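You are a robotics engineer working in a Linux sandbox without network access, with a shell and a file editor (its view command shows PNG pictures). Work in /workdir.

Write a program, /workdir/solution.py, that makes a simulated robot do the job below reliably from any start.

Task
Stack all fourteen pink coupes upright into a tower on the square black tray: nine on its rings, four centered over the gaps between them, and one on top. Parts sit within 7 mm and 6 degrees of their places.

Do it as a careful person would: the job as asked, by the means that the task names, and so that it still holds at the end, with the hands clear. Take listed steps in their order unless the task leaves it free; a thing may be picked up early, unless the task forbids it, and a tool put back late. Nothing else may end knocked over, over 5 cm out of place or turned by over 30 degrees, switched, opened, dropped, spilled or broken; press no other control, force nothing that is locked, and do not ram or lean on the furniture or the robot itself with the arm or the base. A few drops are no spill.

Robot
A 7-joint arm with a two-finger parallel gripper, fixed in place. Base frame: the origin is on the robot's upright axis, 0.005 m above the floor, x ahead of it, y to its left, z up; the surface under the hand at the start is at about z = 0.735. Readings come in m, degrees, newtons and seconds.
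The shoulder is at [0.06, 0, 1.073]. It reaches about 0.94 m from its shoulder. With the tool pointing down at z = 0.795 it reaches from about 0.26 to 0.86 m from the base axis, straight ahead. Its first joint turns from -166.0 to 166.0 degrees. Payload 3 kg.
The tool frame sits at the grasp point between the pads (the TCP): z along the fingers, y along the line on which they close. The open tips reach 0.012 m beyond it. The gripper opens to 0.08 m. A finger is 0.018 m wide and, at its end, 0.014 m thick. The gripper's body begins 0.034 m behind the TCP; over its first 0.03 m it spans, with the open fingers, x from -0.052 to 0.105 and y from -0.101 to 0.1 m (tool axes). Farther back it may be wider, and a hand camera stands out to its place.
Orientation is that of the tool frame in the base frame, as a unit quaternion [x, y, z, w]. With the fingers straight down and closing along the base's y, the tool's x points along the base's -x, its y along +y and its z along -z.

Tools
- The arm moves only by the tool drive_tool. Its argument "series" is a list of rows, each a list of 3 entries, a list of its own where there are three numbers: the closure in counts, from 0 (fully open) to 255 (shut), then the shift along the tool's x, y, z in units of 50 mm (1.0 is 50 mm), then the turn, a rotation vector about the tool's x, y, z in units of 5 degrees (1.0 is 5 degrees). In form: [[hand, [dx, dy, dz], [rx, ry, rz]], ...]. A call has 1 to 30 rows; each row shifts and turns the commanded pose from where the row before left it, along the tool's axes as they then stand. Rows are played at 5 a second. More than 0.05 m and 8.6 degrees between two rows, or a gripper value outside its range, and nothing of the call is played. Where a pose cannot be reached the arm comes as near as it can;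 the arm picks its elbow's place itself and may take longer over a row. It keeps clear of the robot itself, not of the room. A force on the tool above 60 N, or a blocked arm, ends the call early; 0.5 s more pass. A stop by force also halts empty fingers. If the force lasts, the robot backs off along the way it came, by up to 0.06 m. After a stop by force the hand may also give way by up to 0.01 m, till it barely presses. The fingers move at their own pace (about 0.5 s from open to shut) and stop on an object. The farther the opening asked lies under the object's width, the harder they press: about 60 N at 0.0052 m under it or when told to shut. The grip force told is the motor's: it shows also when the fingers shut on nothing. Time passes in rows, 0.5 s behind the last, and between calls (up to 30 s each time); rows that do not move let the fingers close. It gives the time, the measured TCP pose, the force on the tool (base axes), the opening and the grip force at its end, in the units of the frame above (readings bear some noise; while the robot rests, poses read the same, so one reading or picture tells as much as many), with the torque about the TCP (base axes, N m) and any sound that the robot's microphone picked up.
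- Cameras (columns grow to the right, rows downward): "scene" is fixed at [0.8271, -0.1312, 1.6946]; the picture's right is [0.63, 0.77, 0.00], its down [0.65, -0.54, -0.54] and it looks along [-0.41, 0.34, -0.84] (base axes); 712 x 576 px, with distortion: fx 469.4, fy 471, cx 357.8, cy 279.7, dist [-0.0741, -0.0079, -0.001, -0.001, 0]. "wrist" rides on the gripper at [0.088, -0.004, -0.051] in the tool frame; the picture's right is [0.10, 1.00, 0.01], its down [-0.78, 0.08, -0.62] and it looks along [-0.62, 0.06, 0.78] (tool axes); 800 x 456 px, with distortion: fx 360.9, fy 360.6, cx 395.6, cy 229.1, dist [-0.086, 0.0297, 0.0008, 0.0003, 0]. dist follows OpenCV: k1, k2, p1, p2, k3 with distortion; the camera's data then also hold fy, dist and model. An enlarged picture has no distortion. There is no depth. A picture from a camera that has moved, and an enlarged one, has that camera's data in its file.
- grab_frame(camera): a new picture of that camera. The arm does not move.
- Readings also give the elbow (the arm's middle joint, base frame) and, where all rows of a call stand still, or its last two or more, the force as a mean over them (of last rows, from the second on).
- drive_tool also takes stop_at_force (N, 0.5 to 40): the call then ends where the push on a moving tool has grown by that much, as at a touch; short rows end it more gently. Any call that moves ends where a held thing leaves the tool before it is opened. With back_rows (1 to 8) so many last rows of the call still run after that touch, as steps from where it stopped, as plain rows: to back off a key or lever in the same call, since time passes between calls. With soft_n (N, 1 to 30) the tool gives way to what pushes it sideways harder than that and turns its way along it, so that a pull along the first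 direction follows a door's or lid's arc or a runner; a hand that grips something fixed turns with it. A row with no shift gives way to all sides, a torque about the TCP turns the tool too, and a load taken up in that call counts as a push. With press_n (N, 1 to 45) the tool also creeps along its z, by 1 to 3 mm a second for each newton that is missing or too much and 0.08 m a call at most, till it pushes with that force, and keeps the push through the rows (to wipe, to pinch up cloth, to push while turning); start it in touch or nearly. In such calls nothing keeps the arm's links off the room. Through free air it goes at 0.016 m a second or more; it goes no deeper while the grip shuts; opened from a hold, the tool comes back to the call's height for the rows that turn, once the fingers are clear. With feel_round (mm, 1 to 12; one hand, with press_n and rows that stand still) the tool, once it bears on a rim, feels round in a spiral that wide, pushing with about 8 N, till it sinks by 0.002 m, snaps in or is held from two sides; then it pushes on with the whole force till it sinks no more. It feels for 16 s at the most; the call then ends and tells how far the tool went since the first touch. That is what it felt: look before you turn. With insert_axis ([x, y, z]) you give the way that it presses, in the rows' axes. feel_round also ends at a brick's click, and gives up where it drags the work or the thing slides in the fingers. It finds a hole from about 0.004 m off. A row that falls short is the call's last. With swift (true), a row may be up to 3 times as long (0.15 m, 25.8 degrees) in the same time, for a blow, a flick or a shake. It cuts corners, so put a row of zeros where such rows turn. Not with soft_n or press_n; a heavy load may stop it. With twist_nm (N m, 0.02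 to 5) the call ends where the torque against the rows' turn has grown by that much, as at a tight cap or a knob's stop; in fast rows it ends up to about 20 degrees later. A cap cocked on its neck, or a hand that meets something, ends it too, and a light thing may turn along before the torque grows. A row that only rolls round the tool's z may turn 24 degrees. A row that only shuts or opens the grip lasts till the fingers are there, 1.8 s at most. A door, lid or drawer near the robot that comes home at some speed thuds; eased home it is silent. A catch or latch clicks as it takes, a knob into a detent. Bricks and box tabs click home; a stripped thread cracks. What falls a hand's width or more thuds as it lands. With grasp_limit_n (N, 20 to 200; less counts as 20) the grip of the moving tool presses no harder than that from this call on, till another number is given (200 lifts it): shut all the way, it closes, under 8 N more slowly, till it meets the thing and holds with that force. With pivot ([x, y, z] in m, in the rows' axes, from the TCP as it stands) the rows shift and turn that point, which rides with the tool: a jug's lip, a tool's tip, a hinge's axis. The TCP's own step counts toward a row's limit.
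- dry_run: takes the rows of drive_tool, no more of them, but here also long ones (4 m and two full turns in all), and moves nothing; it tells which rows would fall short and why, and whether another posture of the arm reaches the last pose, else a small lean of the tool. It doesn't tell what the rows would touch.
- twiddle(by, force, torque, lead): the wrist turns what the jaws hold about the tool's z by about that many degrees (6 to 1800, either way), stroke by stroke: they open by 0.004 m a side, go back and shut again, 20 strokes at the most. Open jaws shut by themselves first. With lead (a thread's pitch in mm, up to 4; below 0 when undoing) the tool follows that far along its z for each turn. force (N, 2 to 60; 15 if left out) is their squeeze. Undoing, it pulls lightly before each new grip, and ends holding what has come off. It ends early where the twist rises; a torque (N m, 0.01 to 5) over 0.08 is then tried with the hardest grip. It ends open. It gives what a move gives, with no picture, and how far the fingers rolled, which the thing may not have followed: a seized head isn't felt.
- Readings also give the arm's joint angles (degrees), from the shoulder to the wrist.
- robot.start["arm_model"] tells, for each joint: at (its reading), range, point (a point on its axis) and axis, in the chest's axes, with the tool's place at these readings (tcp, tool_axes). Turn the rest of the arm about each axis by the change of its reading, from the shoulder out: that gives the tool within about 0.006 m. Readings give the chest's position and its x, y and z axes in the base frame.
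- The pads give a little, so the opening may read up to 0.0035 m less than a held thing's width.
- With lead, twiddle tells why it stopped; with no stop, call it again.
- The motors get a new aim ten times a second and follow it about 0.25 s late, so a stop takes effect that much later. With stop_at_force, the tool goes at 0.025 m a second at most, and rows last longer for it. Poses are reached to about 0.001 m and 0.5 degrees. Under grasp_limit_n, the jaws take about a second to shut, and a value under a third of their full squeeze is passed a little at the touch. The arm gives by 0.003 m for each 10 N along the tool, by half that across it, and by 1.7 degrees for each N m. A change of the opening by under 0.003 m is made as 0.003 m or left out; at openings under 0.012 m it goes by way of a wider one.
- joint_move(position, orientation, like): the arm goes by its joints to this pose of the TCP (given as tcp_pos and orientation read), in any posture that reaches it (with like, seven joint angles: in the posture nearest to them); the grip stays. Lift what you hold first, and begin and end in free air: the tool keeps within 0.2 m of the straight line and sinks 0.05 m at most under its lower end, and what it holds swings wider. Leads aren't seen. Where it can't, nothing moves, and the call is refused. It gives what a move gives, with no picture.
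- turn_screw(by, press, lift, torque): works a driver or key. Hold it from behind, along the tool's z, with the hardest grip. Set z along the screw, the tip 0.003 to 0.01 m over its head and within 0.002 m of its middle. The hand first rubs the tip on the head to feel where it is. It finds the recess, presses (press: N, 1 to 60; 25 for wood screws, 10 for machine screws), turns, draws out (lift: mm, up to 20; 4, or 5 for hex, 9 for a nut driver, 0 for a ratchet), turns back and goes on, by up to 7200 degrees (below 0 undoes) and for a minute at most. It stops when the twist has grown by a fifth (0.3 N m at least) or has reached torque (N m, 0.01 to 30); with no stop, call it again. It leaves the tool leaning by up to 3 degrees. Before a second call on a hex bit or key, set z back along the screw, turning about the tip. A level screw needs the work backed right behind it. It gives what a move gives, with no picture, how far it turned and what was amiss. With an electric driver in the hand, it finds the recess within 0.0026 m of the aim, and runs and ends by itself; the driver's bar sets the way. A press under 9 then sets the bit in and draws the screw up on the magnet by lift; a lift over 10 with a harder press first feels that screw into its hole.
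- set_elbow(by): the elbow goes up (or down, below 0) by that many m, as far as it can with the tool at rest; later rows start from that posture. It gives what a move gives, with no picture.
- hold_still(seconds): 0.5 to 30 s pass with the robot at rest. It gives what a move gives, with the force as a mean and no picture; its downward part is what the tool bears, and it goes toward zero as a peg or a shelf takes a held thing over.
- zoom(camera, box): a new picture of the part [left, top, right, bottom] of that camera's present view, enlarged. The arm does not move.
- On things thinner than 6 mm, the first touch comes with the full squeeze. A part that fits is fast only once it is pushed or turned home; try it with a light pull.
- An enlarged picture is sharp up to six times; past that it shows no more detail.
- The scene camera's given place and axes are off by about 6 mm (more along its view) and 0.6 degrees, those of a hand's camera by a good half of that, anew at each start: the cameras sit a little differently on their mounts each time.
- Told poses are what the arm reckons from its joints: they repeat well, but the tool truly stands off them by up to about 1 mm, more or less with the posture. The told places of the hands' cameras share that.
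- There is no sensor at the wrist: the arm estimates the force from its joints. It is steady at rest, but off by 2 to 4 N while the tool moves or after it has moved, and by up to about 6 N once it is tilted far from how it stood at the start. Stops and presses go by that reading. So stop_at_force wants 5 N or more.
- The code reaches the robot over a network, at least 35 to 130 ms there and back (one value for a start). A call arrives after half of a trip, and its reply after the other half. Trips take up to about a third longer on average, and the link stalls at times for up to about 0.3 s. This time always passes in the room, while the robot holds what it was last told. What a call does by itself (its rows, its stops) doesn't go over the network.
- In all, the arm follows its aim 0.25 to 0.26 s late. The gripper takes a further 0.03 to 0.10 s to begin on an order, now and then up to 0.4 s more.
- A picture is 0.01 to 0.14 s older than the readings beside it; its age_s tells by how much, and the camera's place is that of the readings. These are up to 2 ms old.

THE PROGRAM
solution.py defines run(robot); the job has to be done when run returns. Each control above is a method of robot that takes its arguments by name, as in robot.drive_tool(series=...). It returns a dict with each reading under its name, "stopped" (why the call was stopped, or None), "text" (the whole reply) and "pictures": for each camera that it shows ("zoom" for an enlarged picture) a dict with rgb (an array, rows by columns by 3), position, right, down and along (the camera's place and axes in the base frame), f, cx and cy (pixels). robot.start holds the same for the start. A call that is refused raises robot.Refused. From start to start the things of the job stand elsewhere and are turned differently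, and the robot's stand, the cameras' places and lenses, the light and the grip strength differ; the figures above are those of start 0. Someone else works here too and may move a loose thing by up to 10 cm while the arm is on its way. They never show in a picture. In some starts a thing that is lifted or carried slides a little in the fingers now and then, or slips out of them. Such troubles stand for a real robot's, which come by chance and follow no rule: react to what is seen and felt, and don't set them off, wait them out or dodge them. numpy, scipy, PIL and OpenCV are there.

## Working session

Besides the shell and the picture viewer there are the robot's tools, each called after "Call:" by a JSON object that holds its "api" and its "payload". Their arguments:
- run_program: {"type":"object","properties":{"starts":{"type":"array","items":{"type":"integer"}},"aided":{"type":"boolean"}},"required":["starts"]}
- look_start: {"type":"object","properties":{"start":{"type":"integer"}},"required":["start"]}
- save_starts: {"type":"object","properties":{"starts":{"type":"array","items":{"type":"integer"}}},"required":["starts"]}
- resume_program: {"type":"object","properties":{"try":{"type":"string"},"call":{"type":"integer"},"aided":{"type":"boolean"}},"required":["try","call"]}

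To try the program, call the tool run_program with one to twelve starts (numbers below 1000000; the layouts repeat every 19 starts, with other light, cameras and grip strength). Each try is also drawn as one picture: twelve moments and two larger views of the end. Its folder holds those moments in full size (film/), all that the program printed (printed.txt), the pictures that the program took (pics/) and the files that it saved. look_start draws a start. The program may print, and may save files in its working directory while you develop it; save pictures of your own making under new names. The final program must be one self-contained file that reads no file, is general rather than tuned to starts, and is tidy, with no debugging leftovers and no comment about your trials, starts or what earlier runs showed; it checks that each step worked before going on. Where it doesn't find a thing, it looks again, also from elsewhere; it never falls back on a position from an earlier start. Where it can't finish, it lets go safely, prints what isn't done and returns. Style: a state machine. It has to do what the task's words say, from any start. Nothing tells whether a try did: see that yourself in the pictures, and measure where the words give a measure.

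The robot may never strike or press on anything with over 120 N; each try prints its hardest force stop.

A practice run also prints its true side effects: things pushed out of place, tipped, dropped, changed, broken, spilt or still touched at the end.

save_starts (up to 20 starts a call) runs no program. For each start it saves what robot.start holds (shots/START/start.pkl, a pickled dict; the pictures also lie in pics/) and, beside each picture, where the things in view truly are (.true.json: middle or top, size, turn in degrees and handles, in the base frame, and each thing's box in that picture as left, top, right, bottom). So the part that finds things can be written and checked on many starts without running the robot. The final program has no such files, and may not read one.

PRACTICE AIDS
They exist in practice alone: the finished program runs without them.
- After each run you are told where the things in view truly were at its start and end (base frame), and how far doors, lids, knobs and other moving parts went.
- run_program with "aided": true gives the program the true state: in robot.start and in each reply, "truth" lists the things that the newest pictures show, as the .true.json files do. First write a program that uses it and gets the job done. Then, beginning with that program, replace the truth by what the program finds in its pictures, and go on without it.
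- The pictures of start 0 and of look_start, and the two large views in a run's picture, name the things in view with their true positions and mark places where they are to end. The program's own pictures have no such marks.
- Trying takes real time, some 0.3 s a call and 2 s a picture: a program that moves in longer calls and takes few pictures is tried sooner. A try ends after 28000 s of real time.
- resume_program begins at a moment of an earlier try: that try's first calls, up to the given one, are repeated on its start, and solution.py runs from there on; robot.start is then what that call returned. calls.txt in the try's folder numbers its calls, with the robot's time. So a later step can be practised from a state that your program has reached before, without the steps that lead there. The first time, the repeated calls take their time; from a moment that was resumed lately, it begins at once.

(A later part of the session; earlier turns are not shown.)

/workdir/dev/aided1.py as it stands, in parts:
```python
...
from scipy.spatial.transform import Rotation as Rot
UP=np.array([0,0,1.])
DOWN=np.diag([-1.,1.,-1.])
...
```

```bash
cd /workdir; for d in runs/003_*; do echo $d; grep -c . $d/printed.txt; grep -E "MOVED|LOST" $d/printed.txt; grep -E "^(lift|carry|lower)" $d/printed.txt | grep -o "\[([^)]*)" | tr -d '[]()' | sed 's/\.0//g' | tr '\n' '|' | tr -d ' '; echo; grep RESULT $d/printed.txt | cut -d' ' -f3- | tr '\n' ' '; echo; done; du -sh runs/*; df -h . | tail -1
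```

```text
runs/003_start1
199
0,1,-36,0|-0,1,-36,0|0,-0,-37,0|-0,0,-37,0|-1,1,-37,1|1,0,-37,0|0,-0,-37,0|1,-1,-37,1|0,-0,-37,0|-0,-0,-35,0|-0,1,-36,0|-1,-0,-36,1|-0,-1,-41,1|1,1,-42,1|0,0,-42,1|-0,1,-37,0|-0,-1,-36,0|-0,1,-36,0|-1,0,-37,0|-0,-0,-36,0|-0,1,-36,0|-0,-0,-36,0|-0,0,-36,0|-1,0,-37,1|-0,-0,-36,0|1,-0,-37,0|-1,-0,-36,0|0,-0,-36,0|0,-0,-36,0|0,-0,-36,0|1,1,-37,1|1,0,-37,1|1,0,-37,1|1,-0,-40,0|1,0,-40,1|-1,1,-39,0|0,0,-37,0|1,0,-36,1|-0,-0,-36,0|-1,-0,-35,0|-0,0,-36,0|-1,-1,-201,0|
[-1.   0.   0.5] 0 [0.4 0.3 0.5] 0 [ 1.3 -0.4  0.5] 0 [-0.3  0.4  0.5] 0 [0.6 0.7 0.5] 0 [-1.3 -0.1  0.5] 0 [0.1 0.7 0.5] 0 [-0.1  1.3  0.5] 0 [0.3 1.1 0.5] 0 [-0.1  0.4  0.5] 0 [1.6 2.9 0.5] 0 [0.4 1.1 0.5] 0 [ 0.1 -0.4  0.5] 0 [1.  0.  0.5] 0 
runs/003_start12
205
MOVED [0.328 0.724 0.829] [0.305 0.68  0.829]
MOVED [0.305 0.68  0.829] [0.296 0.663 0.829]
1,-1,-37,1|1,0,-36,1|0,-0,-37,1|1,-0,-37,0|0,-1,-36,1|1,-1,-36,1|1,-1,-36,0|1,-0,-36,0|1,-1,-36,0|1,-1,-37,0|1,-0,-37,0|1,-0,-37,0|2,-0,-36,0|1,0,-36,0|1,0,-37,0|1,-1,-36,0|1,0,-37,1|1,0,-37,0|1,-1,-36,1|1,1,-36,1|1,1,-36,1|0,-1,-36,0|0,-1,-37,1|1,-1,-36,0|1,-0,-36,0|1,-2,-37,0|2,-2,-37,0|1,-0,-37,0|1,-2,-37,0|1,-1,-37,0|0,-2,-36,0|1,-2,-36,0|1,-1,-36,0|0,-1,-35,0|0,-2,-35,0|-0,-1,-36,0|2,0,-36,0|1,-1,-36,0|1,-1,-36,1|1,-1,-36,0|0,-1,-37,1|1,-1,-36,1|
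[1.  0.  1.5] 0 [-0.4  0.   1.5] 0 [1.  0.4 1.5] 0 [ 1.  -0.4  1.5] 0 [ 1.4 -0.   1.5] 0 [ 0.6 -0.6  1.5] 0 [1.6 0.6 1.5] 0 [ 1.4 -0.6  1.5] 0 [ 0.4 -1.4  1.5] 0 [ 2.8 -2.8  1.5] 0 [ 1.8 -2.2  1.5] 0 [ 0.2 -0.8  1.5] 0 [ 1.2 -1.2  1.5] 0 [0.  0.  1.5] 0 
runs/003_start7
199
0,-0,-34,0|-1,-1,-34,1|-0,-0,-34,0|0,0,-34,1|1,0,-35,0|1,1,-34,0|-0,-0,-34,0|0,-0,-33,0|0,-0,-34,0|0,0,-35,0|0,0,-35,1|-0,1,-35,0|0,0,-34,1|1,-0,-34,0|0,0,-33,0|0,0,-33,1|0,0,-33,0|1,-0,-33,0|0,0,-34,0|1,-0,-34,0|1,-0,-34,0|0,1,-34,0|0,1,-34,0|1,0,-34,0|-1,-1,-34,0|0,-0,-33,0|-0,0,-34,1|0,-1,-34,0|0,-1,-34,0|-0,0,-34,1|0,0,-34,0|0,0,-35,0|0,1,-35,0|1,1,-34,0|1,0,-35,0|0,1,-35,0|0,1,-34,0|1,-0,-35,0|1,1,-34,1|-0,-0,-35,0|-1,1,-34,1|-0,0,-35,0|
[-1.   0.   0.5] 0 [1.2 0.2 0.5] 0 [0.2 0.8 0.5] 0 [-1.2  0.2  0.5] 0 [-0.2  0.8  0.5] 0 [-0.6  0.   0.5] 0 [-0.  -0.6  0.5] 0 [ 1.  -0.4  0.5] 0 [0.6 1.  0.5] 0 [0.2 0.  0.5] 0 [-0.   0.2  0.5] 0 [0.  0.8 0.5] 0 [ 0.8 -0.   0.5] 0 [0.  0.  0.5] 0 
36M	runs/002_start0
40M	runs/003_start1
43M	runs/003_start12
44M	runs/003_start7
/dev/vda        252G  1.6G   80G   2% /
```

View /workdir/runs/003_start12/film.png

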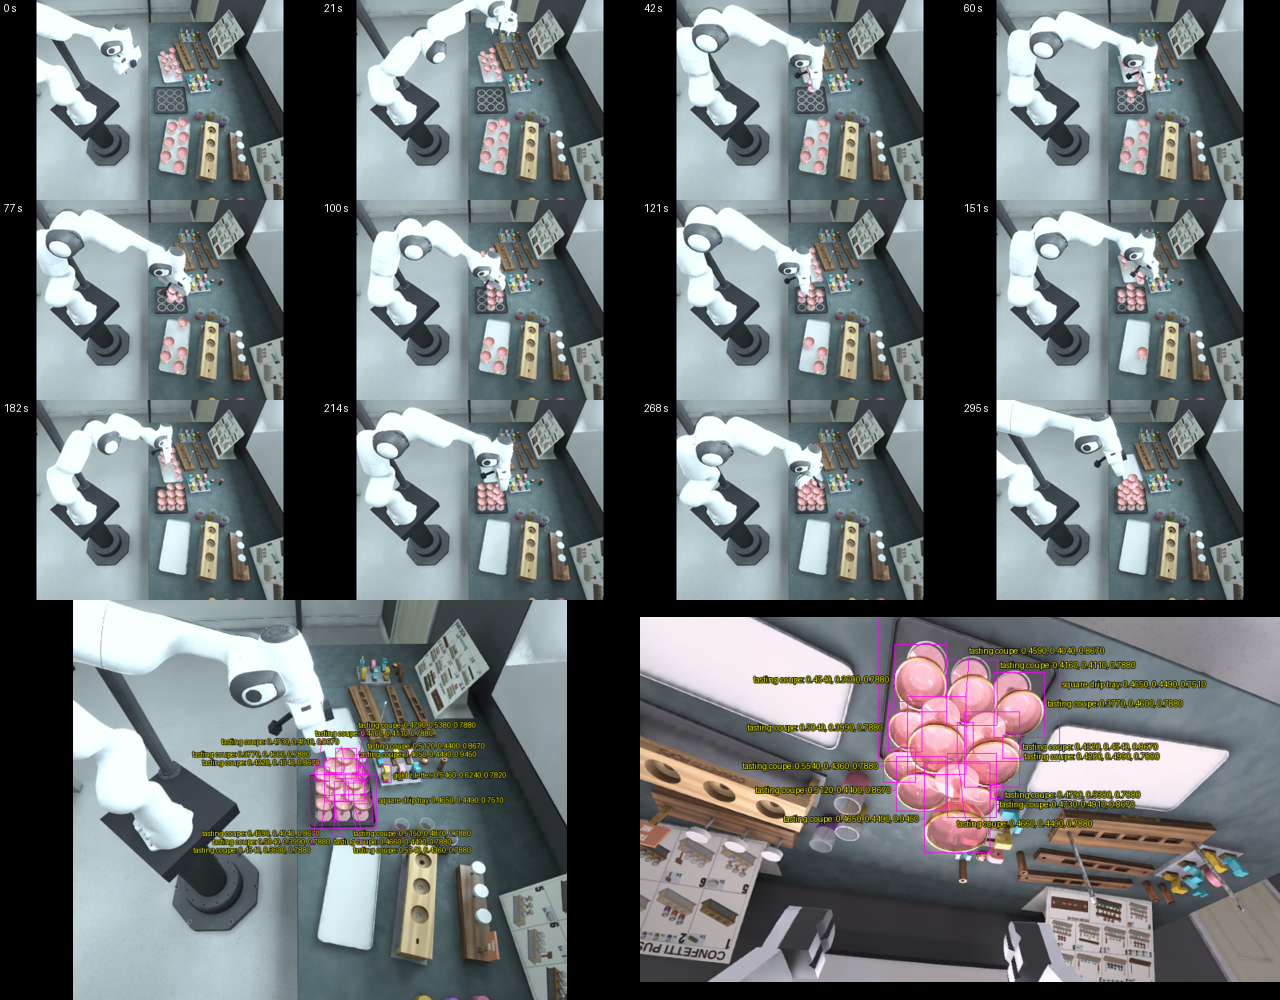

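```bash
cd /workdir; python3 - <<'E'
s=open('solution.py').read()
s=s.replace("UP=np.array([0,0,1.])","import builtins\nLOG=open('log.txt','w')\ndef print(*a): builtins.print(*a,file=LOG,flush=True)\nUP=np.array([0,0,1.])",1)
open('solution.py','w').write(s)
E
cp solution.py dev/aided1.py; grep -B8 "RESULT 9 " runs/003_start12/printed.txt | cut -c1-100,240-; grep -B3 -A3 MOVED runs/003_start12/printed.txt | cut -c1-150
```

```text
shut t 202.6 err [-0.1 -0.1 -0.2] [-0.2  0.1 -0. ] F [-0.3, 0.1, 1.0] op 0.0598 21.6 [] [([1.0, -0.0
PLACE [7.9978 0.     0.     0.063  0.109 ]
lift t 204.2 err [ 1.  -0.1 -0.7] [-0.  0.  0.] F [1.6, -0.3, -0.5] op 0.0598 22.1 [] [([1.0, -0.0, 
carry t 207.2 err [-0.7  1.7 -1.4] [ 0.1  0.  -0. ] F [1.4, -0.3, 0.6] op 0.0598 21.7 [] [([1.0, -2.
lower t 208.5 err [ 0.8 -0.3  0.2] [ 0.  -0.1 -0. ] F [1.0, -0.1, 1.3] op 0.0598 22.1 [] [([1.0, -1.
touch t 210.8 err [0.2 1.1 9. ] [ 0.  -0.1 -0. ] F [0.2, -0.5, -0.2] op 0.0598 21.7 ["stopped in row[1.0, -1.0, -36.0], 0)]
open t 212.1 err [ 0.   0.  -0.1] [-0. -0. -0.] F [0.6, -0.5, -0.7] op 0.0677 0.1 [] [([3.0, -4.0, -
up t 213.7 err [ 0.5 -0.8 -0.2] [ 0. -0. -0.] F [1.5, -0.5, -0.6] op 0.0677 0.1 [] [([2.0, -3.0, -11
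RESULT 9 [ 2.8 -2.8  1.5] 0
RESULT 9 [ 2.8 -2.8  1.5] 0
PICK 10 [0.328 0.724 0.829] [ 7.1868e+00 -4.5000e+01  0.0000e+00  8.3000e-03  3.3000e-02]
hover t 216.6 err [-1.8 -0.3  1.5] [-0.2  0.2  0. ] F [0.4, 0.1, 2.1] op 0.0716 0.2 [] [([-8.0, -19.0, -111.0], 0)]
MOVED [0.328 0.724 0.829] [0.305 0.68  0.829]
PICK 10 [0.305 0.68  0.829] [ 7.9933e+00 -2.5000e+01  0.0000e+00  1.6000e-02  3.3000e-02]
hover t 218.9 err [ 0.6 -0.2  0.1] [0.1 0.  0.1] F [0.3, 0.3, 0.6] op 0.0716 0.0 [] [([-10.0, -17.0, -110.0], 0)]
MOVED [0.305 0.68  0.829] [0.296 0.663 0.829]
PICK 10 [0.296 0.663 0.829] [  7.9845 -25.       0.       0.0319   0.033 ]
hover t 220.7 err [ 0.4 -0.4 -0.2] [ 0.1  0.  -0.1] F [2.0, 1.6, 1.1] op 0.0716 0.0 [] [([-0.0, 0.0, -110.0], 0)]
low t 222.0 err [-0.3 -0.2 -0.4] [ 0.1  0.  -0.1] F [0.3, -0.3, 1.5] op 0.0716 0.1 [] [([0.0, 0.0, -60.0], 0)]
```

Call:
{"api": "run_program", "payload": {"starts": [2,3,4,5,6,8,9,10,11,13,14,16], "aided": true}}

```text
start 2: the program ran to its end; ended at 300 s after 212 calls; force stops 0; side effects: none; picture: runs/004_start2/film.png
truly, at the start (base frame, m): square drip tray middle [0.48, 0.322, 0.749], turned -66.0 degrees; tasting coupe middle [0.173, 0.723, 0.785], turned 38.0 degrees; tasting coupe middle [0.124, 0.655, 0.785], turned -127.0 degrees; tasting coupe middle [0.194, 0.636, 0.785], turned 172.0 degrees; tasting coupe middle [0.155, 0.576, 0.785], turned 59.0 degrees; tasting coupe middle [0.228, 0.558, 0.785], turned -48.0 degrees; tasting coupe middle [0.196, 0.46, 0.785], turned -39.0 degrees; tasting coupe middle [0.267, 0.487, 0.785], turned 88.0 degrees; tasting coupe middle [0.612, 0.198, 0.785], turned -174.0 degrees; tasting coupe middle [0.572, 0.105, 0.785], turned -139.0 degrees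; tasting coupe middle [0.638, 0.131, 0.785], turned -53.0 degrees; tasting coupe middle [0.608, 0.026, 0.785], turned 11.0 degrees; tasting coupe middle [0.706, 0.036, 0.785], turned 144.0 degrees; tasting coupe middle [0.648, -0.055, 0.785], turned -168.0 degrees; tasting coupe middle [0.723, -0.05, 0.785], turned 43.0 degrees; pink tube middle [0.689, 0.288, 0.779], turned -11.0 degrees
truly, at the end (base frame, m): square drip tray middle [0.48, 0.322, 0.749], turned -66.0 degrees; tasting coupe middle [0.511, 0.402, 0.785], turned 58.0 degrees; tasting coupe middle [0.439, 0.338, 0.859], turned -95.0 degrees; tasting coupe middle [0.481, 0.323, 0.934], turned 177.0 degrees; tasting coupe middle [0.495, 0.362, 0.859], turned 93.0 degrees; tasting coupe middle [0.465, 0.283, 0.859], turned -51.0 degrees; tasting coupe middle [0.48, 0.323, 0.785], turned -35.0 degrees; tasting coupe middle [0.449, 0.243, 0.785], turned 90.0 degrees; tasting coupe middle [0.521, 0.307, 0.859], turned -174.0 degrees; tasting coupe middle [0.535, 0.348, 0.785], turned -140.0 degrees; tasting coupe middle [0.385, 0.357, 0.785], turned -44.0 degrees; tasting coupe middle [0.504, 0.266, 0.785], turned 39.0 degrees; tasting coupe middle [0.56, 0.293, 0.785], turned 172.0 degrees; tasting coupe middle [0.456, 0.377, 0.785], turned -139.0 degrees; tasting coupe middle [0.424, 0.297, 0.785], turned 41.0 degrees; pink tube middle [0.689, 0.288, 0.779], turned -11.0 degrees

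start 3: the program ran to its end; ended at 284 s after 212 calls; force stops 0; side effects: none; picture: runs/004_start3/film.png
truly, at the start (base frame, m): square drip tray middle [0.33, 0.365, 0.742], turned -50.0 degrees; tasting coupe middle [0.046, 0.748, 0.78], turned 107.0 degrees; tasting coupe middle [-0.02, 0.669, 0.78], turned -99.0 degrees; tasting coupe middle [0.101, 0.679, 0.78], turned -7.0 degrees; tasting coupe middle [0.045, 0.609, 0.78], turned 109.0 degrees; tasting coupe middle [0.147, 0.6, 0.78], turned -23.0 degrees; tasting coupe middle [0.116, 0.504, 0.78], turned 163.0 degrees; tasting coupe middle [0.199, 0.545, 0.78], turned 67.0 degrees; tasting coupe middle [0.518, 0.245, 0.78], turned 173.0 degrees; tasting coupe middle [0.461, 0.173, 0.78], turned -79.0 degrees; tasting coupe middle [0.572, 0.158, 0.78], turned -14.0 degrees; tasting coupe middle [0.514, 0.093, 0.78], turned 115.0 degrees; tasting coupe middle [0.603, 0.08, 0.78], turned -77.0 degrees; tasting coupe middle [0.575, 0.013, 0.78], turned -128.0 degrees; tasting coupe middle [0.677, 0.029, 0.78], turned -138.0 degrees; serving tray middle [0.555, 0.111, 0.742], turned -55.0 degrees
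truly, at the end (base frame, m): square drip tray middle [0.33, 0.365, 0.742], turned -50.0 degrees; tasting coupe middle [0.332, 0.314, 0.858], turned 106.0 degrees; tasting coupe middle [0.375, 0.361, 0.858], turned -103.0 degrees; tasting coupe middle [0.336, 0.415, 0.858], turned 25.0 degrees; tasting coupe middle [0.252, 0.37, 0.782], turned 165.0 degrees; tasting coupe middle [0.292, 0.368, 0.862], turned -20.0 degrees; tasting coupe middle [0.378, 0.406, 0.779], turned 166.0 degrees; tasting coupe middle [0.33, 0.365, 0.937], turned 64.0 degrees; tasting coupe middle [0.283, 0.324, 0.78], turned 170.0 degrees; tasting coupe middle [0.329, 0.364, 0.779], turned -78.0 degrees; tasting coupe middle [0.42, 0.356, 0.779], turned 19.0 degrees; tasting coupe middle [0.371, 0.316, 0.779], turned 159.0 degrees; tasting coupe middle [0.315, 0.464, 0.783], turned -33.0 degrees; tasting coupe middle [0.289, 0.415, 0.779], turned -85.0 degrees; tasting coupe middle [0.321, 0.275, 0.779], turned -94.0 degrees

start 4: the program ran to its end; ended at 293 s after 212 calls; force stops 0; side effects: none; picture: runs/004_start4/film.png
truly, at the start (base frame, m): square drip tray middle [0.362, 0.423, 0.737], turned -65.0 degrees; tasting coupe middle [0.075, 0.798, 0.772], turned 48.0 degrees; tasting coupe middle [0.05, 0.731, 0.772], turned 23.0 degrees; tasting coupe middle [0.128, 0.724, 0.772], turned -102.0 degrees; tasting coupe middle [0.099, 0.639, 0.772], turned 160.0 degrees; tasting coupe middle [0.191, 0.673, 0.772], turned 71.0 degrees; tasting coupe middle [0.176, 0.57, 0.772], turned 78.0 degrees; tasting coupe middle [0.245, 0.574, 0.772], turned 166.0 degrees; tasting coupe middle [0.502, 0.284, 0.772], turned 89.0 degrees; tasting coupe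 middle [0.474, 0.21, 0.772], turned -162.0 degrees; tasting coupe middle [0.549, 0.232, 0.772], turned 21.0 degrees; tasting coupe middle [0.533, 0.155, 0.772], turned -48.0 degrees; tasting coupe middle [0.616, 0.14, 0.772], turned -8.0 degrees; tasting coupe middle [0.594, 0.069, 0.772], turned 13.0 degrees; tasting coupe middle [0.696, 0.066, 0.772], turned -133.0 degrees; serving tray middle [0.576, 0.166, 0.738], turned -51.0 degrees
truly, at the end (base frame, m): square drip tray middle [0.362, 0.423, 0.737], turned -65.0 degrees; tasting coupe middle [0.347, 0.385, 0.841], turned 47.0 degrees; tasting coupe middle [0.388, 0.499, 0.77], turned 54.0 degrees; tasting coupe middle [0.377, 0.462, 0.841], turned -65.0 degrees; tasting coupe middle [0.312, 0.398, 0.77], turned 156.0 degrees; tasting coupe middle [0.399, 0.409, 0.841], turned 91.0 degrees; tasting coupe middle [0.361, 0.423, 0.77], turned 79.0 degrees; tasting coupe middle [0.338, 0.475, 0.77], turned -147.0 degrees; tasting coupe middle [0.362, 0.423, 0.911], turned 91.0 degrees; tasting coupe middle [0.336, 0.348, 0.77], turned -112.0 degrees; tasting coupe middle [0.324, 0.437, 0.841], turned 10.0 degrees; tasting coupe middle [0.287, 0.451, 0.77], turned -23.0 degrees; tasting coupe middle [0.386, 0.37, 0.77], turned 29.0 degrees; tasting coupe middle [0.414, 0.446, 0.77], turned 12.0 degrees; tasting coupe middle [0.437, 0.394, 0.77], turned -107.0 degrees

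start 5: the program ran to its end; ended at 298 s after 211 calls; force stops 0; side effects: none; picture: runs/004_start5/film.png
truly, at the start (base frame, m): square drip tray middle [0.392, 0.353, 0.753], turned -43.0 degrees; tasting coupe middle [0.11, 0.68, 0.79], turned 68.0 degrees; tasting coupe middle [0.091, 0.603, 0.79], turned -107.0 degrees; tasting coupe middle [0.188, 0.644, 0.79], turned -139.0 degrees; tasting coupe middle [0.149, 0.558, 0.79], turned 10.0 degrees; tasting coupe middle [0.224, 0.574, 0.79], turned -53.0 degrees; tasting coupe middle [0.227, 0.48, 0.79], turned 108.0 degrees; tasting coupe middle [0.315, 0.519, 0.79], turned 150.0 degrees; tasting coupe middle [0.558, 0.236, 0.79], turned -25.0 degrees; tasting coupe middle [0.545, 0.164, 0.79], turned 176.0 degrees; tasting coupe middle [0.619, 0.183, 0.79], turned -76.0 degrees; tasting coupe middle [0.599, 0.104, 0.79], turned -139.0 degrees; tasting coupe middle [0.699, 0.134, 0.79], turned 129.0 degrees; tasting coupe middle [0.663, 0.07, 0.79], turned -14.0 degrees; tasting coupe middle [0.761, 0.091, 0.79], turned 59.0 degrees; serving tray middle [0.625, 0.136, 0.753], turned -39.0 degrees
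truly, at the end (base frame, m): square drip tray middle [0.392, 0.353, 0.753], turned -43.0 degrees; tasting coupe middle [0.438, 0.311, 0.789], turned 22.0 degrees; tasting coupe middle [0.39, 0.398, 0.866], turned -159.0 degrees; tasting coupe middle [0.349, 0.308, 0.789], turned -136.0 degrees; tasting coupe middle [0.15, 0.559, 0.79], turned 10.0 degrees; tasting coupe middle [0.337, 0.395, 0.789], turned -114.0 degrees; tasting coupe middle [0.391, 0.353, 0.789], turned 110.0 degrees; tasting coupe middle [0.444, 0.387, 0.79], turned 163.0 degrees; tasting coupe middle [0.292, 0.376, 0.795], turned -43.0 degrees; tasting coupe middle [0.394, 0.265, 0.789], turned 136.0 degrees; tasting coupe middle [0.452, 0.336, 0.867], turned -83.0 degrees; tasting coupe middle [0.394, 0.412, 0.789], turned 137.0 degrees; tasting coupe middle [0.393, 0.31, 0.866], turned 155.0 degrees; tasting coupe middle [0.496, 0.355, 0.789], turned -69.0 degrees; tasting coupe middle [0.347, 0.351, 0.866], turned 13.0 degrees; pink tube middle [0.602, 0.382, 0.783], turned -97.0 degrees

start 6: the program ran to its end; ended at 300 s after 212 calls; force stops 0; side effects: none; picture: runs/004_start6/film.png
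truly, at the start (base frame, m): square drip tray middle [0.466, 0.355, 0.753], turned -48.0 degrees; tasting coupe middle [0.167, 0.709, 0.79], turned -51.0 degrees; tasting coupe middle [0.165, 0.634, 0.79], turned -40.0 degrees; tasting coupe middle [0.238, 0.633, 0.79], turned -126.0 degrees; tasting coupe middle [0.222, 0.551, 0.79], turned 125.0 degrees; tasting coupe middle [0.287, 0.581, 0.79], turned -68.0 degrees; tasting coupe middle [0.281, 0.472, 0.79], turned -59.0 degrees; tasting coupe middle [0.362, 0.489, 0.79], turned -60.0 degrees; tasting coupe middle [0.671, 0.236, 0.79], turned -74.0 degrees; tasting coupe middle [0.622, 0.175, 0.79], turned 88.0 degrees; tasting coupe middle [0.727, 0.171, 0.79], turned -77.0 degrees; tasting coupe middle [0.669, 0.116, 0.79], turned -56.0 degrees; tasting coupe middle [0.755, 0.1, 0.79], turned -4.0 degrees; tasting coupe middle [0.742, 0.029, 0.79], turned -136.0 degrees; tasting coupe middle [0.817, 0.039, 0.79], turned 48.0 degrees; serving tray middle [0.707, 0.121, 0.753], turned -54.0 degrees
truly, at the end (base frame, m): square drip tray middle [0.466, 0.355, 0.753], turned -48.0 degrees; tasting coupe middle [0.42, 0.314, 0.789], turned -52.0 degrees; tasting coupe middle [0.425, 0.402, 0.789], turned 8.0 degrees; tasting coupe middle [0.466, 0.355, 0.943], turned -124.0 degrees; tasting coupe middle [0.512, 0.398, 0.789], turned 128.0 degrees; tasting coupe middle [0.422, 0.359, 0.866], turned -68.0 degrees; tasting coupe middle [0.466, 0.355, 0.789], turned -59.0 degrees; tasting coupe middle [0.507, 0.309, 0.789], turned -9.0 degrees; tasting coupe middle [0.47, 0.444, 0.789], turned -53.0 degrees; tasting coupe middle [0.468, 0.399, 0.866], turned 105.0 degrees; tasting coupe middle [0.46, 0.267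, 0.789], turned -47.0 degrees; tasting coupe middle [0.464, 0.311, 0.866], turned -59.0 degrees; tasting coupe middle [0.378, 0.361, 0.789], turned 62.0 degrees; tasting coupe middle [0.553, 0.35, 0.789], turned -98.0 degrees; tasting coupe middle [0.51, 0.353, 0.866], turned 49.0 degrees

start 8: the program ran to its end; ended at 287 s after 214 calls; force stops 0; side effects: none; picture: runs/004_start8/film.png
truly, at the start (base frame, m): square drip tray middle [0.494, 0.509, 0.748], turned -38.0 degrees; tasting coupe middle [0.164, 0.782, 0.782], turned 51.0 degrees; tasting coupe middle [0.148, 0.685, 0.782], turned -110.0 degrees; tasting coupe middle [0.246, 0.742, 0.782], turned -124.0 degrees; tasting coupe middle [0.247, 0.621, 0.782], turned 113.0 degrees; tasting coupe middle [0.31, 0.657, 0.782], turned -2.0 degrees; tasting coupe middle [0.311, 0.571, 0.782], turned -114.0 degrees; tasting coupe middle [0.39, 0.627, 0.782], turned 39.0 degrees; tasting coupe middle [0.621, 0.396, 0.782], turned 130.0 degrees; tasting coupe middle [0.617, 0.305, 0.782], turned -49.0 degrees; tasting coupe middle [0.686, 0.329, 0.782], turned -42.0 degrees; tasting coupe middle [0.679, 0.247, 0.782], turned -67.0 degrees; tasting coupe middle [0.764, 0.263, 0.782], turned -32.0 degrees; tasting coupe middle [0.728, 0.199, 0.782], turned 89.0 degrees; tasting coupe middle [0.829, 0.208, 0.782], turned -144.0 degrees; serving tray middle [0.251, 0.674, 0.748], turned -38.0 degrees
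truly, at the end (base frame, m): square drip tray middle [0.494, 0.509, 0.748], turned -38.0 degrees; tasting coupe middle [0.415, 0.499, 0.782], turned 7.0 degrees; tasting coupe middle [0.449, 0.544, 0.781], turned -155.0 degrees; tasting coupe middle [0.576, 0.52, 0.781], turned -165.0 degrees; tasting coupe middle [0.491, 0.552, 0.852], turned 68.0 degrees; tasting coupe middle [0.539, 0.474, 0.781], turned 59.0 degrees; tasting coupe middle [0.535, 0.514, 0.852], turned -92.0 degrees; tasting coupe middle [0.459, 0.465, 0.781], turned 36.0 degrees; tasting coupe middle [0.529, 0.555, 0.781], turned 129.0 degrees; tasting coupe middle [0.493, 0.508, 0.781], turned -48.0 degrees; tasting coupe middle [0.484, 0.589, 0.781], turned -76.0 degrees; tasting coupe middle [0.465, 0.505, 0.852], turned -147.0 degrees; tasting coupe middle [0.502, 0.429, 0.781], turned -68.0 degrees; tasting coupe middle [0.494, 0.509, 0.923], turned 87.0 degrees; tasting coupe middle [0.502, 0.467, 0.852], turned -147.0 degrees; gold z letter middle [0.438, 0.698, 0.779], turned -39.0 degrees

start 9: the program ran to its end; ended at 284 s after 212 calls; force stops 0; side effects: none; picture: runs/004_start9/film.png
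truly, at the start (base frame, m): square drip tray middle [0.522, 0.433, 0.739], turned -57.0 degrees; tasting coupe middle [0.251, 0.813, 0.776], turned 141.0 degrees; tasting coupe middle [0.203, 0.756, 0.776], turned 41.0 degrees; tasting coupe middle [0.285, 0.749, 0.776], turned 145.0 degrees; tasting coupe middle [0.262, 0.681, 0.776], turned 123.0 degrees; tasting coupe middle [0.357, 0.678, 0.776], turned 77.0 degrees; tasting coupe middle [0.324, 0.612, 0.776], turned -93.0 degrees; tasting coupe middle [0.413, 0.611, 0.776], turned -137.0 degrees; tasting coupe middle [0.642, 0.256, 0.776], turned 174.0 degrees; tasting coupe middle [0.633, 0.181, 0.776], turned -14.0 degrees; tasting coupe middle [0.708, 0.213, 0.776], turned 180.0 degrees; tasting coupe middle [0.7, 0.125, 0.776], turned -22.0 degrees; tasting coupe middle [0.787, 0.138, 0.776], turned 54.0 degrees; tasting coupe middle [0.751, 0.07, 0.776], turned 113.0 degrees; tasting coupe middle [0.828, 0.075, 0.776], turned 104.0 degrees; serving tray middle [0.304, 0.699, 0.739], turned -47.0 degrees
truly, at the end (base frame, m): square drip tray middle [0.522, 0.433, 0.739], turned -57.0 degrees; tasting coupe middle [0.522, 0.433, 0.928], turned 138.0 degrees; tasting coupe middle [0.555, 0.381, 0.775], turned 79.0 degrees; tasting coupe middle [0.437, 0.451, 0.775], turned 157.0 degrees; tasting coupe middle [0.573, 0.465, 0.775], turned 126.0 degrees; tasting coupe middle [0.471, 0.399, 0.775], turned 75.0 degrees; tasting coupe middle [0.522, 0.433, 0.775], turned -97.0 degrees; tasting coupe middle [0.488, 0.483, 0.775], turned -113.0 degrees; tasting coupe middle [0.541, 0.518, 0.775], turned -132.0 degrees; tasting coupe middle [0.607, 0.414, 0.775], turned 16.0 degrees; tasting coupe middle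 [0.503, 0.349, 0.775], turned -146.0 degrees; tasting coupe middle [0.514, 0.391, 0.851], turned -58.0 degrees; tasting coupe middle [0.566, 0.424, 0.851], turned 28.0 degrees; tasting coupe middle [0.48, 0.443, 0.851], turned 144.0 degrees; tasting coupe middle [0.531, 0.476, 0.851], turned 144.0 degrees

start 10: the program ran to its end; ended at 302 s after 214 calls; force stops 0; side effects: none; picture: runs/004_start10/film.png
truly, at the start (base frame, m): square drip tray middle [0.473, 0.509, 0.74], turned -61.0 degrees; tasting coupe middle [0.114, 0.854, 0.776], turned 164.0 degrees; tasting coupe middle [0.078, 0.749, 0.776], turned -35.0 degrees; tasting coupe middle [0.153, 0.781, 0.776], turned 8.0 degrees; tasting coupe middle [0.146, 0.675, 0.776], turned 147.0 degrees; tasting coupe middle [0.214, 0.734, 0.776], turned -158.0 degrees; tasting coupe middle [0.218, 0.649, 0.776], turned 78.0 degrees; tasting coupe middle [0.301, 0.661, 0.776], turned -114.0 degrees; tasting coupe middle [0.617, 0.387, 0.776], turned 120.0 degrees; tasting coupe middle [0.596, 0.301, 0.776], turned 146.0 degrees; tasting coupe middle [0.666, 0.326, 0.776], turned -27.0 degrees; tasting coupe middle [0.646, 0.242, 0.776], turned 129.0 degrees; tasting coupe middle [0.735, 0.264, 0.776], turned -70.0 degrees; tasting coupe middle [0.684, 0.179, 0.776], turned -91.0 degrees; tasting coupe middle [0.793, 0.192, 0.776], turned -54.0 degrees; serving tray middle [0.688, 0.265, 0.741], turned -54.0 degrees
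truly, at the end (base frame, m): square drip tray middle [0.473, 0.509, 0.74], turned -61.0 degrees; tasting coupe middle [0.473, 0.508, 0.916], turned 163.0 degrees; tasting coupe middle [0.523, 0.535, 0.774], turned -35.0 degrees; tasting coupe middle [0.434, 0.52, 0.845], turned 29.0 degrees; tasting coupe middle [0.423, 0.479, 0.774], turned 152.0 degrees; tasting coupe middle [0.462, 0.47, 0.845], turned -129.0 degrees; tasting coupe middle [0.552, 0.486, 0.774], turned 107.0 degrees; tasting coupe middle [0.473, 0.51, 0.774], turned -113.0 degrees; tasting coupe middle [0.494, 0.586, 0.774], turned 124.0 degrees; tasting coupe middle [0.486, 0.548, 0.845], turned -175.0 degrees; tasting coupe middle [0.45, 0.431, 0.774], turned 2.0 degrees; tasting coupe middle [0.513, 0.498, 0.845], turned 95.0 degrees; tasting coupe middle [0.501, 0.459, 0.774], turned -36.0 degrees; tasting coupe middle [0.396, 0.532, 0.774], turned -90.0 degrees; tasting coupe middle [0.446, 0.559, 0.774], turned -3.0 degrees; gold z letter middle [0.472, 0.73, 0.772], turned -51.0 degrees

start 11: the program ran to its end; ended at 301 s after 212 calls; force stops 0; side effects: none; picture: runs/004_start11/film.png
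truly, at the start (base frame, m): square drip tray middle [0.444, 0.344, 0.739], turned -52.0 degrees; tasting coupe middle [0.132, 0.724, 0.774], turned -158.0 degrees; tasting coupe middle [0.11, 0.656, 0.774], turned 37.0 degrees; tasting coupe middle [0.204, 0.675, 0.774], turned 42.0 degrees; tasting coupe middle [0.186, 0.604, 0.774], turned 87.0 degrees; tasting coupe middle [0.277, 0.6, 0.774], turned -61.0 degrees; tasting coupe middle [0.252, 0.538, 0.774], turned 14.0 degrees; tasting coupe middle [0.354, 0.547, 0.774], turned 52.0 degrees; tasting coupe middle [0.596, 0.198, 0.774], turned -74.0 degrees; tasting coupe middle [0.57, 0.112, 0.774], turned -9.0 degrees; tasting coupe middle [0.647, 0.14, 0.774], turned -42.0 degrees; tasting coupe middle [0.623, 0.069, 0.774], turned -140.0 degrees; tasting coupe middle [0.702, 0.089, 0.774], turned 55.0 degrees; tasting coupe middle [0.69, 0.003, 0.774], turned -106.0 degrees; tasting coupe middle [0.778, -0.008, 0.774], turned 97.0 degrees; gold z letter middle [0.508, 0.579, 0.768], turned -36.0 degrees
truly, at the end (base frame, m): square drip tray middle [0.444, 0.345, 0.739], turned -52.0 degrees; tasting coupe middle [0.434, 0.263, 0.774], turned -117.0 degrees; tasting coupe middle [0.421, 0.411, 0.774], turned 85.0 degrees; tasting coupe middle [0.462, 0.433, 0.778], turned 82.0 degrees; tasting coupe middle [0.48, 0.298, 0.774], turned 135.0 degrees; tasting coupe middle [0.491, 0.381, 0.774], turned -59.0 degrees; tasting coupe middle [0.441, 0.347, 0.774], turned 16.0 degrees; tasting coupe middle [0.397, 0.308, 0.774], turned 52.0 degrees; tasting coupe middle [0.485, 0.339, 0.846], turned -106.0 degrees; tasting coupe middle [0.453, 0.386, 0.846], turned 75.0 degrees; tasting coupe middle [0.403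, 0.348, 0.846], turned 31.0 degrees; tasting coupe middle [0.439, 0.302, 0.846], turned -144.0 degrees; tasting coupe middle [0.443, 0.344, 0.918], turned 60.0 degrees; tasting coupe middle [0.525, 0.334, 0.774], turned -71.0 degrees; tasting coupe middle [0.377, 0.372, 0.774], turned 105.0 degrees; pink tube middle [0.649, 0.323, 0.771], turned -15.0 degrees

start 13: the program ran to its end; ended at 280 s after 210 calls; force stops 0; side effects: none; picture: runs/004_start13/film.png
truly, at the start (base frame, m): square drip tray middle [0.414, 0.295, 0.754], turned -55.0 degrees; tasting coupe middle [0.156, 0.672, 0.793], turned 89.0 degrees; tasting coupe middle [0.101, 0.604, 0.793], turned 14.0 degrees; tasting coupe middle [0.211, 0.616, 0.793], turned 73.0 degrees; tasting coupe middle [0.168, 0.515, 0.793], turned -160.0 degrees; tasting coupe middle [0.252, 0.532, 0.793], turned -11.0 degrees; tasting coupe middle [0.227, 0.457, 0.793], turned -141.0 degrees; tasting coupe middle [0.319, 0.476, 0.793], turned -77.0 degrees; tasting coupe middle [0.577, 0.141, 0.793], turned -97.0 degrees; tasting coupe middle [0.55, 0.058, 0.793], turned -54.0 degrees; tasting coupe middle [0.63, 0.057, 0.793], turned 163.0 degrees; tasting coupe middle [0.605, -0.03, 0.793], turned 174.0 degrees; tasting coupe middle [0.685, 0.002, 0.793], turned 39.0 degrees; tasting coupe middle [0.675, -0.095, 0.793], turned 94.0 degrees; tasting coupe middle [0.767, -0.036, 0.793], turned 169.0 degrees; pink tube middle [0.626, 0.316, 0.785], turned 8.0 degrees
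truly, at the end (base frame, m): square drip tray middle [0.414, 0.295, 0.754], turned -55.0 degrees; tasting coupe middle [0.46, 0.288, 0.872], turned 91.0 degrees; tasting coupe middle [0.101, 0.604, 0.793], turned 14.0 degrees; tasting coupe middle [0.324, 0.311, 0.792], turned 71.0 degrees; tasting coupe middle [0.43, 0.385, 0.792], turned -92.0 degrees; tasting coupe middle [0.362, 0.258, 0.792], turned 9.0 degrees; tasting coupe middle [0.398, 0.205, 0.792], turned -110.0 degrees; tasting coupe middle [0.504, 0.28, 0.792], turned -42.0 degrees; tasting coupe middle [0.466, 0.331, 0.792], turned -98.0 degrees; tasting coupe middle [0.413, 0.296, 0.792], turned -57.0 degrees; tasting coupe middle [0.421, 0.339, 0.872], turned -120.0 degrees; tasting coupe middle [0.451, 0.241, 0.792], turned -146.0 degrees; tasting coupe middle [0.406, 0.25, 0.872], turned 40.0 degrees; tasting coupe middle [0.654, -0.047, 0.781], turned 59.0 degrees; tasting coupe middle [0.377, 0.348, 0.792], turned -145.0 degrees; pink tube middle [0.626, 0.316, 0.785], turned 8.0 degrees

start 14: the program ran to its end; ended at 297 s after 212 calls; force stops 0; side effects: none; picture: runs/004_start14/film.png
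truly, at the start (base frame, m): square drip tray middle [0.491, 0.477, 0.754], turned -31.0 degrees; tasting coupe middle [0.102, 0.78, 0.792], turned -122.0 degrees; tasting coupe middle [0.109, 0.697, 0.792], turned 77.0 degrees; tasting coupe middle [0.166, 0.741, 0.792], turned -102.0 degrees; tasting coupe middle [0.177, 0.668, 0.792], turned -86.0 degrees; tasting coupe middle [0.269, 0.685, 0.792], turned -121.0 degrees; tasting coupe middle [0.231, 0.606, 0.792], turned 5.0 degrees; tasting coupe middle [0.334, 0.639, 0.792], turned -91.0 degrees; tasting coupe middle [0.684, 0.332, 0.792], turned 46.0 degrees; tasting coupe middle [0.628, 0.257, 0.792], turned 124.0 degrees; tasting coupe middle [0.733, 0.247, 0.792], turned -176.0 degrees; tasting coupe middle [0.682, 0.183, 0.792], turned -49.0 degrees; tasting coupe middle [0.795, 0.204, 0.792], turned 96.0 degrees; tasting coupe middle [0.752, 0.118, 0.792], turned 32.0 degrees; tasting coupe middle [0.84, 0.115, 0.792], turned -68.0 degrees
truly, at the end (base frame, m): square drip tray middle [0.491, 0.477, 0.754], turned -31.0 degrees; tasting coupe middle [0.48, 0.522, 0.871], turned 141.0 degrees; tasting coupe middle [0.447, 0.466, 0.871], turned 66.0 degrees; tasting coupe middle [0.503, 0.432, 0.871], turned -109.0 degrees; tasting coupe middle [0.491, 0.477, 0.951], turned -88.0 degrees; tasting coupe middle [0.469, 0.566, 0.791], turned -124.0 degrees; tasting coupe middle [0.579, 0.499, 0.791], turned -56.0 degrees; tasting coupe middle [0.514, 0.389, 0.791], turned -123.0 degrees; tasting coupe middle [0.436, 0.51, 0.791], turned 12.0 degrees; tasting coupe middle [0.492, 0.477, 0.791], turned 123.0 degrees; tasting coupe middle [0.403, 0.455, 0.791], turned -178.0 degrees; tasting coupe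 middle [0.524, 0.532, 0.791], turned -51.0 degrees; tasting coupe middle [0.535, 0.488, 0.871], turned 96.0 degrees; tasting coupe middle [0.548, 0.443, 0.791], turned -5.0 degrees; tasting coupe middle [0.458, 0.423, 0.791], turned -64.0 degrees

start 16: the program ran to its end; ended at 289 s after 212 calls; force stops 0; side effects: none; picture: runs/004_start16/film.png
truly, at the start (base frame, m): square drip tray middle [0.362, 0.358, 0.745], turned -61.0 degrees; tasting coupe middle [0.034, 0.677, 0.781], turned -177.0 degrees; tasting coupe middle [0.021, 0.573, 0.781], turned -112.0 degrees; tasting coupe middle [0.089, 0.61, 0.781], turned 56.0 degrees; tasting coupe middle [0.072, 0.527, 0.781], turned 107.0 degrees; tasting coupe middle [0.142, 0.556, 0.781], turned 78.0 degrees; tasting coupe middle [0.142, 0.488, 0.781], turned -17.0 degrees; tasting coupe middle [0.239, 0.518, 0.781], turned 53.0 degrees; tasting coupe middle [0.5, 0.213, 0.781], turned 71.0 degrees; tasting coupe middle [0.516, 0.136, 0.781], turned -125.0 degrees; tasting coupe middle [0.58, 0.188, 0.781], turned 24.0 degrees; tasting coupe middle [0.576, 0.087, 0.781], turned 75.0 degrees; tasting coupe middle [0.662, 0.137, 0.781], turned -148.0 degrees; tasting coupe middle [0.672, 0.067, 0.781], turned 77.0 degrees; tasting coupe middle [0.746, 0.078, 0.781], turned 97.0 degrees; gold z letter middle [0.368, 0.591, 0.772], turned -68.0 degrees
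truly, at the end (base frame, m): square drip tray middle [0.362, 0.358, 0.745], turned -61.0 degrees; tasting coupe middle [0.334, 0.409, 0.78], turned -128.0 degrees; tasting coupe middle [0.362, 0.358, 0.924], turned -111.0 degrees; tasting coupe middle [0.402, 0.346, 0.852], turned 19.0 degrees; tasting coupe middle [0.323, 0.369, 0.852], turned 178.0 degrees; tasting coupe middle [0.374, 0.398, 0.852], turned 113.0 degrees; tasting coupe middle [0.351, 0.319, 0.852], turned -5.0 degrees; tasting coupe middle [0.414, 0.385, 0.78], turned 49.0 degrees; tasting coupe middle [0.363, 0.359, 0.78], turned 69.0 degrees; tasting coupe middle [0.339, 0.278, 0.78], turned -66.0 degrees; tasting coupe middle [0.39, 0.307, 0.78], turned 62.0 degrees; tasting coupe middle [0.283, 0.382, 0.78], turned 105.0 degrees; tasting coupe middle [0.31, 0.33, 0.78], turned -153.0 degrees; tasting coupe middle [0.442, 0.336, 0.78], turned 107.0 degrees; tasting coupe middle [0.385, 0.438, 0.78], turned 123.0 degrees; pink tube middle [0.585, 0.326, 0.777], turned -45.0 degrees
```

```bash
cd /workdir; cat > dev/an.py <<'E'
import glob,pickle,re,numpy as np,sys
for d in sorted(glob.glob('runs/004_*')):
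    L=open(d+'/log.txt').read().split('\n')
    print(d[5:], [l for l in L if re.search('MOVED|LOST',l)])
    for i,l in enumerate(L):
        if l.startswith('RESULT'):
            v=np.array(re.search(r'\[(.*)\]',l).group(1).split(),float)
            if np.hypot(*v[:2])>3.2:
                print('  ',l, [ (x.split()[0], x[x.rfind('[(['):][:60].replace('.0','').replace(' ','')) for x in L[i-6:i-1]])
E
python3 dev/an.py; grep -B4 -A14 LOST runs/004_start13/log.txt | cut -c1-330 | grep -v "^    \["; grep -B3 -A22 LOST runs/004_start5/log.txt | cut -c1-330| grep -v "^    \["
```

```text
004_start10 ['MOVED [0.078 0.749 0.811] [0.062 0.79  0.811]']
004_start11 []
   RESULT 0 [-4.   5.   0.5] 0 [('lift', '[([-0,1,-35],0)]'), ('carry', '[([0,0,-34],1)]'), ('lower', '[([1,0,-35],1)]'), ('touch', '[([0,1,-34],1)]'), ('open', '[([-3,4,-34],0)]')]
   RESULT 3 [-4.  -9.1  8.5] 8 [('lift', '[([-1,-0,-33],0)]'), ('carry', '[([-0,0,-34],0)]'), ('lower', '[([-0,0,-33],0)]'), ('touch', '[([1,-6,-33],10)]'), ('open', '[([-1,-7,-33],9)]')]
   RESULT 8 [15.1 17.9  0.5] 0 [('lift', '[([0,1,-33],0)]'), ('carry', '[([0,-0,-33],0)]'), ('lower', '[([6,10,-26],25)]'), ('touch', '[([6,10,-27],24)]'), ('open', '[([12,20,-31],6)]')]
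   RESULT 10 [ 4.  -0.   0.5] 0 [('lift', '[([1,1,-35],0)]'), ('carry', '[([-0,0,-34],1)]'), ('lower', '[([0,1,-34],1)]'), ('touch', '[([0,1,-35],1)]'), ('open', '[([6,0,-35],1)]')]
004_start13 ['LOST', 'LOST']
004_start14 []
004_start16 []
004_start2 []
   RESULT 8 [-15.3   4.4   0.5] 0 [('lift', '[([-0,-0,-36],0)]'), ('carry', '[([-1,-0,-36],0)]'), ('lower', '[([-1,0,-35],0)]'), ('touch', '[([-0,-0,-35],0)]'), ('open', '[([-4,2,-35],0)]')]
004_start3 []
   RESULT 4 [-5.2  3.9  0.5] 0 [('lift', '[([-0,-0,-37],0)]'), ('carry', '[([-0,0,-37],0)]'), ('lower', '[([0,0,-38],0)]'), ('touch', '[([-0,0,-38],0)]'), ('open', '[([-4,3,-38],0)]')]
   RESULT 6 [-22.9   8.3   8.5] 9 [('lift', '[([-1,-0,-37],0)]'), ('carry', '[([-0,-1,-37],0)]'), ('lower', '[([1,-1,-37],1)]'), ('touch', '[([0,-1,-37],0)]'), ('open', '[([-5,0,-38],1)]')]
   RESULT 8 [10.7 -1.9  9.5] 10 [('lift', '[([-1,-1,-37],0)]'), ('carry', '[([-0,-1,-37],0)]'), ('lower', '[([-0,-2,-37],0)]'), ('touch', '[([-1,-1,-37],0)]'), ('open', '[([10,-2,-42],11)]')]
   RESULT 10 [-3.9  0.1 -0.5] 0 [('lift', '[([0,0,-37],0)]'), ('carry', '[([-1,1,-37],0)]'), ('lower', '[([-0,1,-38],0)]'), ('touch', '[([-0,1,-37],0)]'), ('open', '[([-4,1,-37],0)]')]
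   RESULT 11 [ 5.9 -6.1 -0.5] 0 [('lift', '[([0,-0,-37],0)]'), ('carry', '[([-0,0,-37],1)]'), ('lower', '[([0,0,-37],0)]'), ('touch', '[([0,0,-37],1)]'), ('open', '[([4,-3,-37],0)]')]
004_start4 []
004_start5 ['LOST']
   RESULT 6 [  2.1 -19.1  19.5] 22 [('lift', '[([0,0,-36],0)]'), ('carry', '[([-0,-0,-36],0)]'), ('lower', '[([-0,1,-36],1)]'), ('touch', '[([-1,1,-36],1)]'), ('open', '[([0,-5,-37],0)]')]
   RESULT 8 [-6.9 29.1 11.5] 11 [('lift', '[([-0,1,-36],0)]'), ('carry', '[([1,0,-37],1)]'), ('lower', '[([-0,0,-36],0)]'), ('touch', '[([-0,0,-37],0)]'), ('open', '[([-0,5,-37],0)]')]
   RESULT 9 [ 11.  -12.5   0.5] 0 [('lift', '[([-1,0,-36],0)]'), ('carry', '[([-0,-0,-37],0)]'), ('lower', '[([-1,-0,-37],0)]'), ('touch', '[([-1,0,-37],0)]'), ('open', '[([2,-3,-37],0)]')]
004_start6 []
004_start8 ['MOVED [0.148 0.685 0.818] [0.176 0.697 0.818]']
   RESULT 11 [-3.9  4.3  0.5] 0 [('lift', '[([-1,1,-34],0)]'), ('carry', '[([0,0,-34],0)]'), ('lower', '[([-1,0,-33],0)]'), ('touch', '[([-1,-0,-34],0)]'), ('open', '[([-4,4,-34],0)]')]
   RESULT 12 [9.3 0.9 3.5] 3 [('lift', '[([-0,0,-32],0)]'), ('carry', '[([-1,0,-32],1)]'), ('lower', '[([-1,1,-32],0)]'), ('touch', '[([5,-0,-31],10)]'), ('open', '[([9,1,-35],3)]')]
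004_start9 []
shut t 75.2 err [ 0.1  0.  -0.9] [-0. -0. -0.] F [1.1, -0.6, -0.1] op 0.0 48.7 [] []
PLACE [7.7911e+00 5.5000e+01 0.0000e+00 1.0700e-02 3.1000e-02]
lift t 76.0 err [-0.2  0.   0.4] [-0. -0. -0.] F [0.6, -0.7, -0.5] op 0.0 48.5 [] []
carry t 78.2 err [-1.5 -1.  -0.6] [ 0.5 -0.2 -0.2] F [1.2, 1.3, -1.2] op 0.0 48.6 [] []
LOST
--
down t 105.9 err [-0.5 -0.8  0.1] [-0.1  0.3 -0.2] F [1.8, 1.2, -0.8] op 0.0736 0.0 [] [([1.0, 1.0, -36.0], 0)]
shut t 107.7 err [0.  0.1 0. ] [ 0. -0. -0.] F [1.7, 1.1, -0.8] op 0.0598 18.6 [] [([1.0, 1.0, -36.0], 0)]
PLACE [7.7867e+00 4.0000e+01 0.0000e+00 9.0000e-03 2.9500e-02]
lift t 109.3 err [-0.7  0.5  0.5] [ 0.  -0.4  0.2] F [0.2, -0.3, -1.1] op 0.0508 0.1 ['stopped in row 5: the held thing left the tool; the commanded pose is now the measured one'] []
LOST
 t 112.9 err [-0.2 -0.1  0.1] [ 0.  -0.  -0.1] F [1.4, -0.2, 0.6] op 0.0796 0.0 [] []
  tipped  {'name': 'tasting coupe', 'centre': [0.654, -0.047, 0.781], 'size': [0.062, 0.062, 0.08], 'yaw': 59.0, 'tilt': 86, 'foot_top_z': [0.743, 0.82]}
PLACE [ 7.7511e+00 -5.5000e+01  0.0000e+00  1.0000e-02  3.1000e-02]
lift t 230.9 err [-0.7 -0.6  0.5] [ 0.   0.  -0.1] F [0.4, 0.4, 1.4] op 0.0005 0.0 [] []
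carry t 232.5 err [ 0.2 -0.2  0.2] [ 0.1 -0.1 -0.4] F [-0.1, -1.0, 0.4] op 0.0005 0.0 [] []
LOST
 t 236.1 err [-0.2 -0.1  0.5] [-0.  -0.1  0.1] F [-0.3, 1.4, 1.5] op 0.08 0.0 [] []
  tipped  {'name': 'tasting coupe', 'centre': [0.296, 0.379, 0.793], 'size': [0.06, 0.06, 0.077], 'yaw': -42.0, 'tilt': 11, 'foot_top_z': [0.748, 0.838]}
  tipped  {'name': 'tasting coupe', 'centre': [0.391, 0.422, 0.796], 'size': [0.06, 0.06, 0.077], 'yaw': 149.0, 'tilt': 22, 'foot_top_z': [0.744, 0.847]}
PICK 10 [0.091 0.603 0.829] [  7.9181 -40.       0.       0.2358   0.1975]
hover t 240.6 err [-1.6 -0.1 -0.4] [-0.   0.1  0.5] F [0.5, 0.8, 2.4] op 0.071 0.1 [] [([2.0, 0.0, -109.0], 0)]
low t 242.0 err [ 0.7 -0.6  0.1] [ 0.   0.  -0.1] F [0.0, 0.2, 1.5] op 0.071 0.2 [] [([-1.0, 1.0, -59.0], 0)]
down t 243.2 err [-1.8  2.6 13.2] [-0.8 -1.3 -0.4] F [-4.1, -4.2, 29.3] op 0.0707 0.1 [] [([2.0, -3.0, -49.0], 0)]
shut t 244.9 err [ 0.4  0.1 -0.6] [ 0.2  0.5 -0. ] F [-2.7, -1.2, 28.7] op 0.0585 17.7 [] [([-1.0, -1.0, -49.0], 0)]
```

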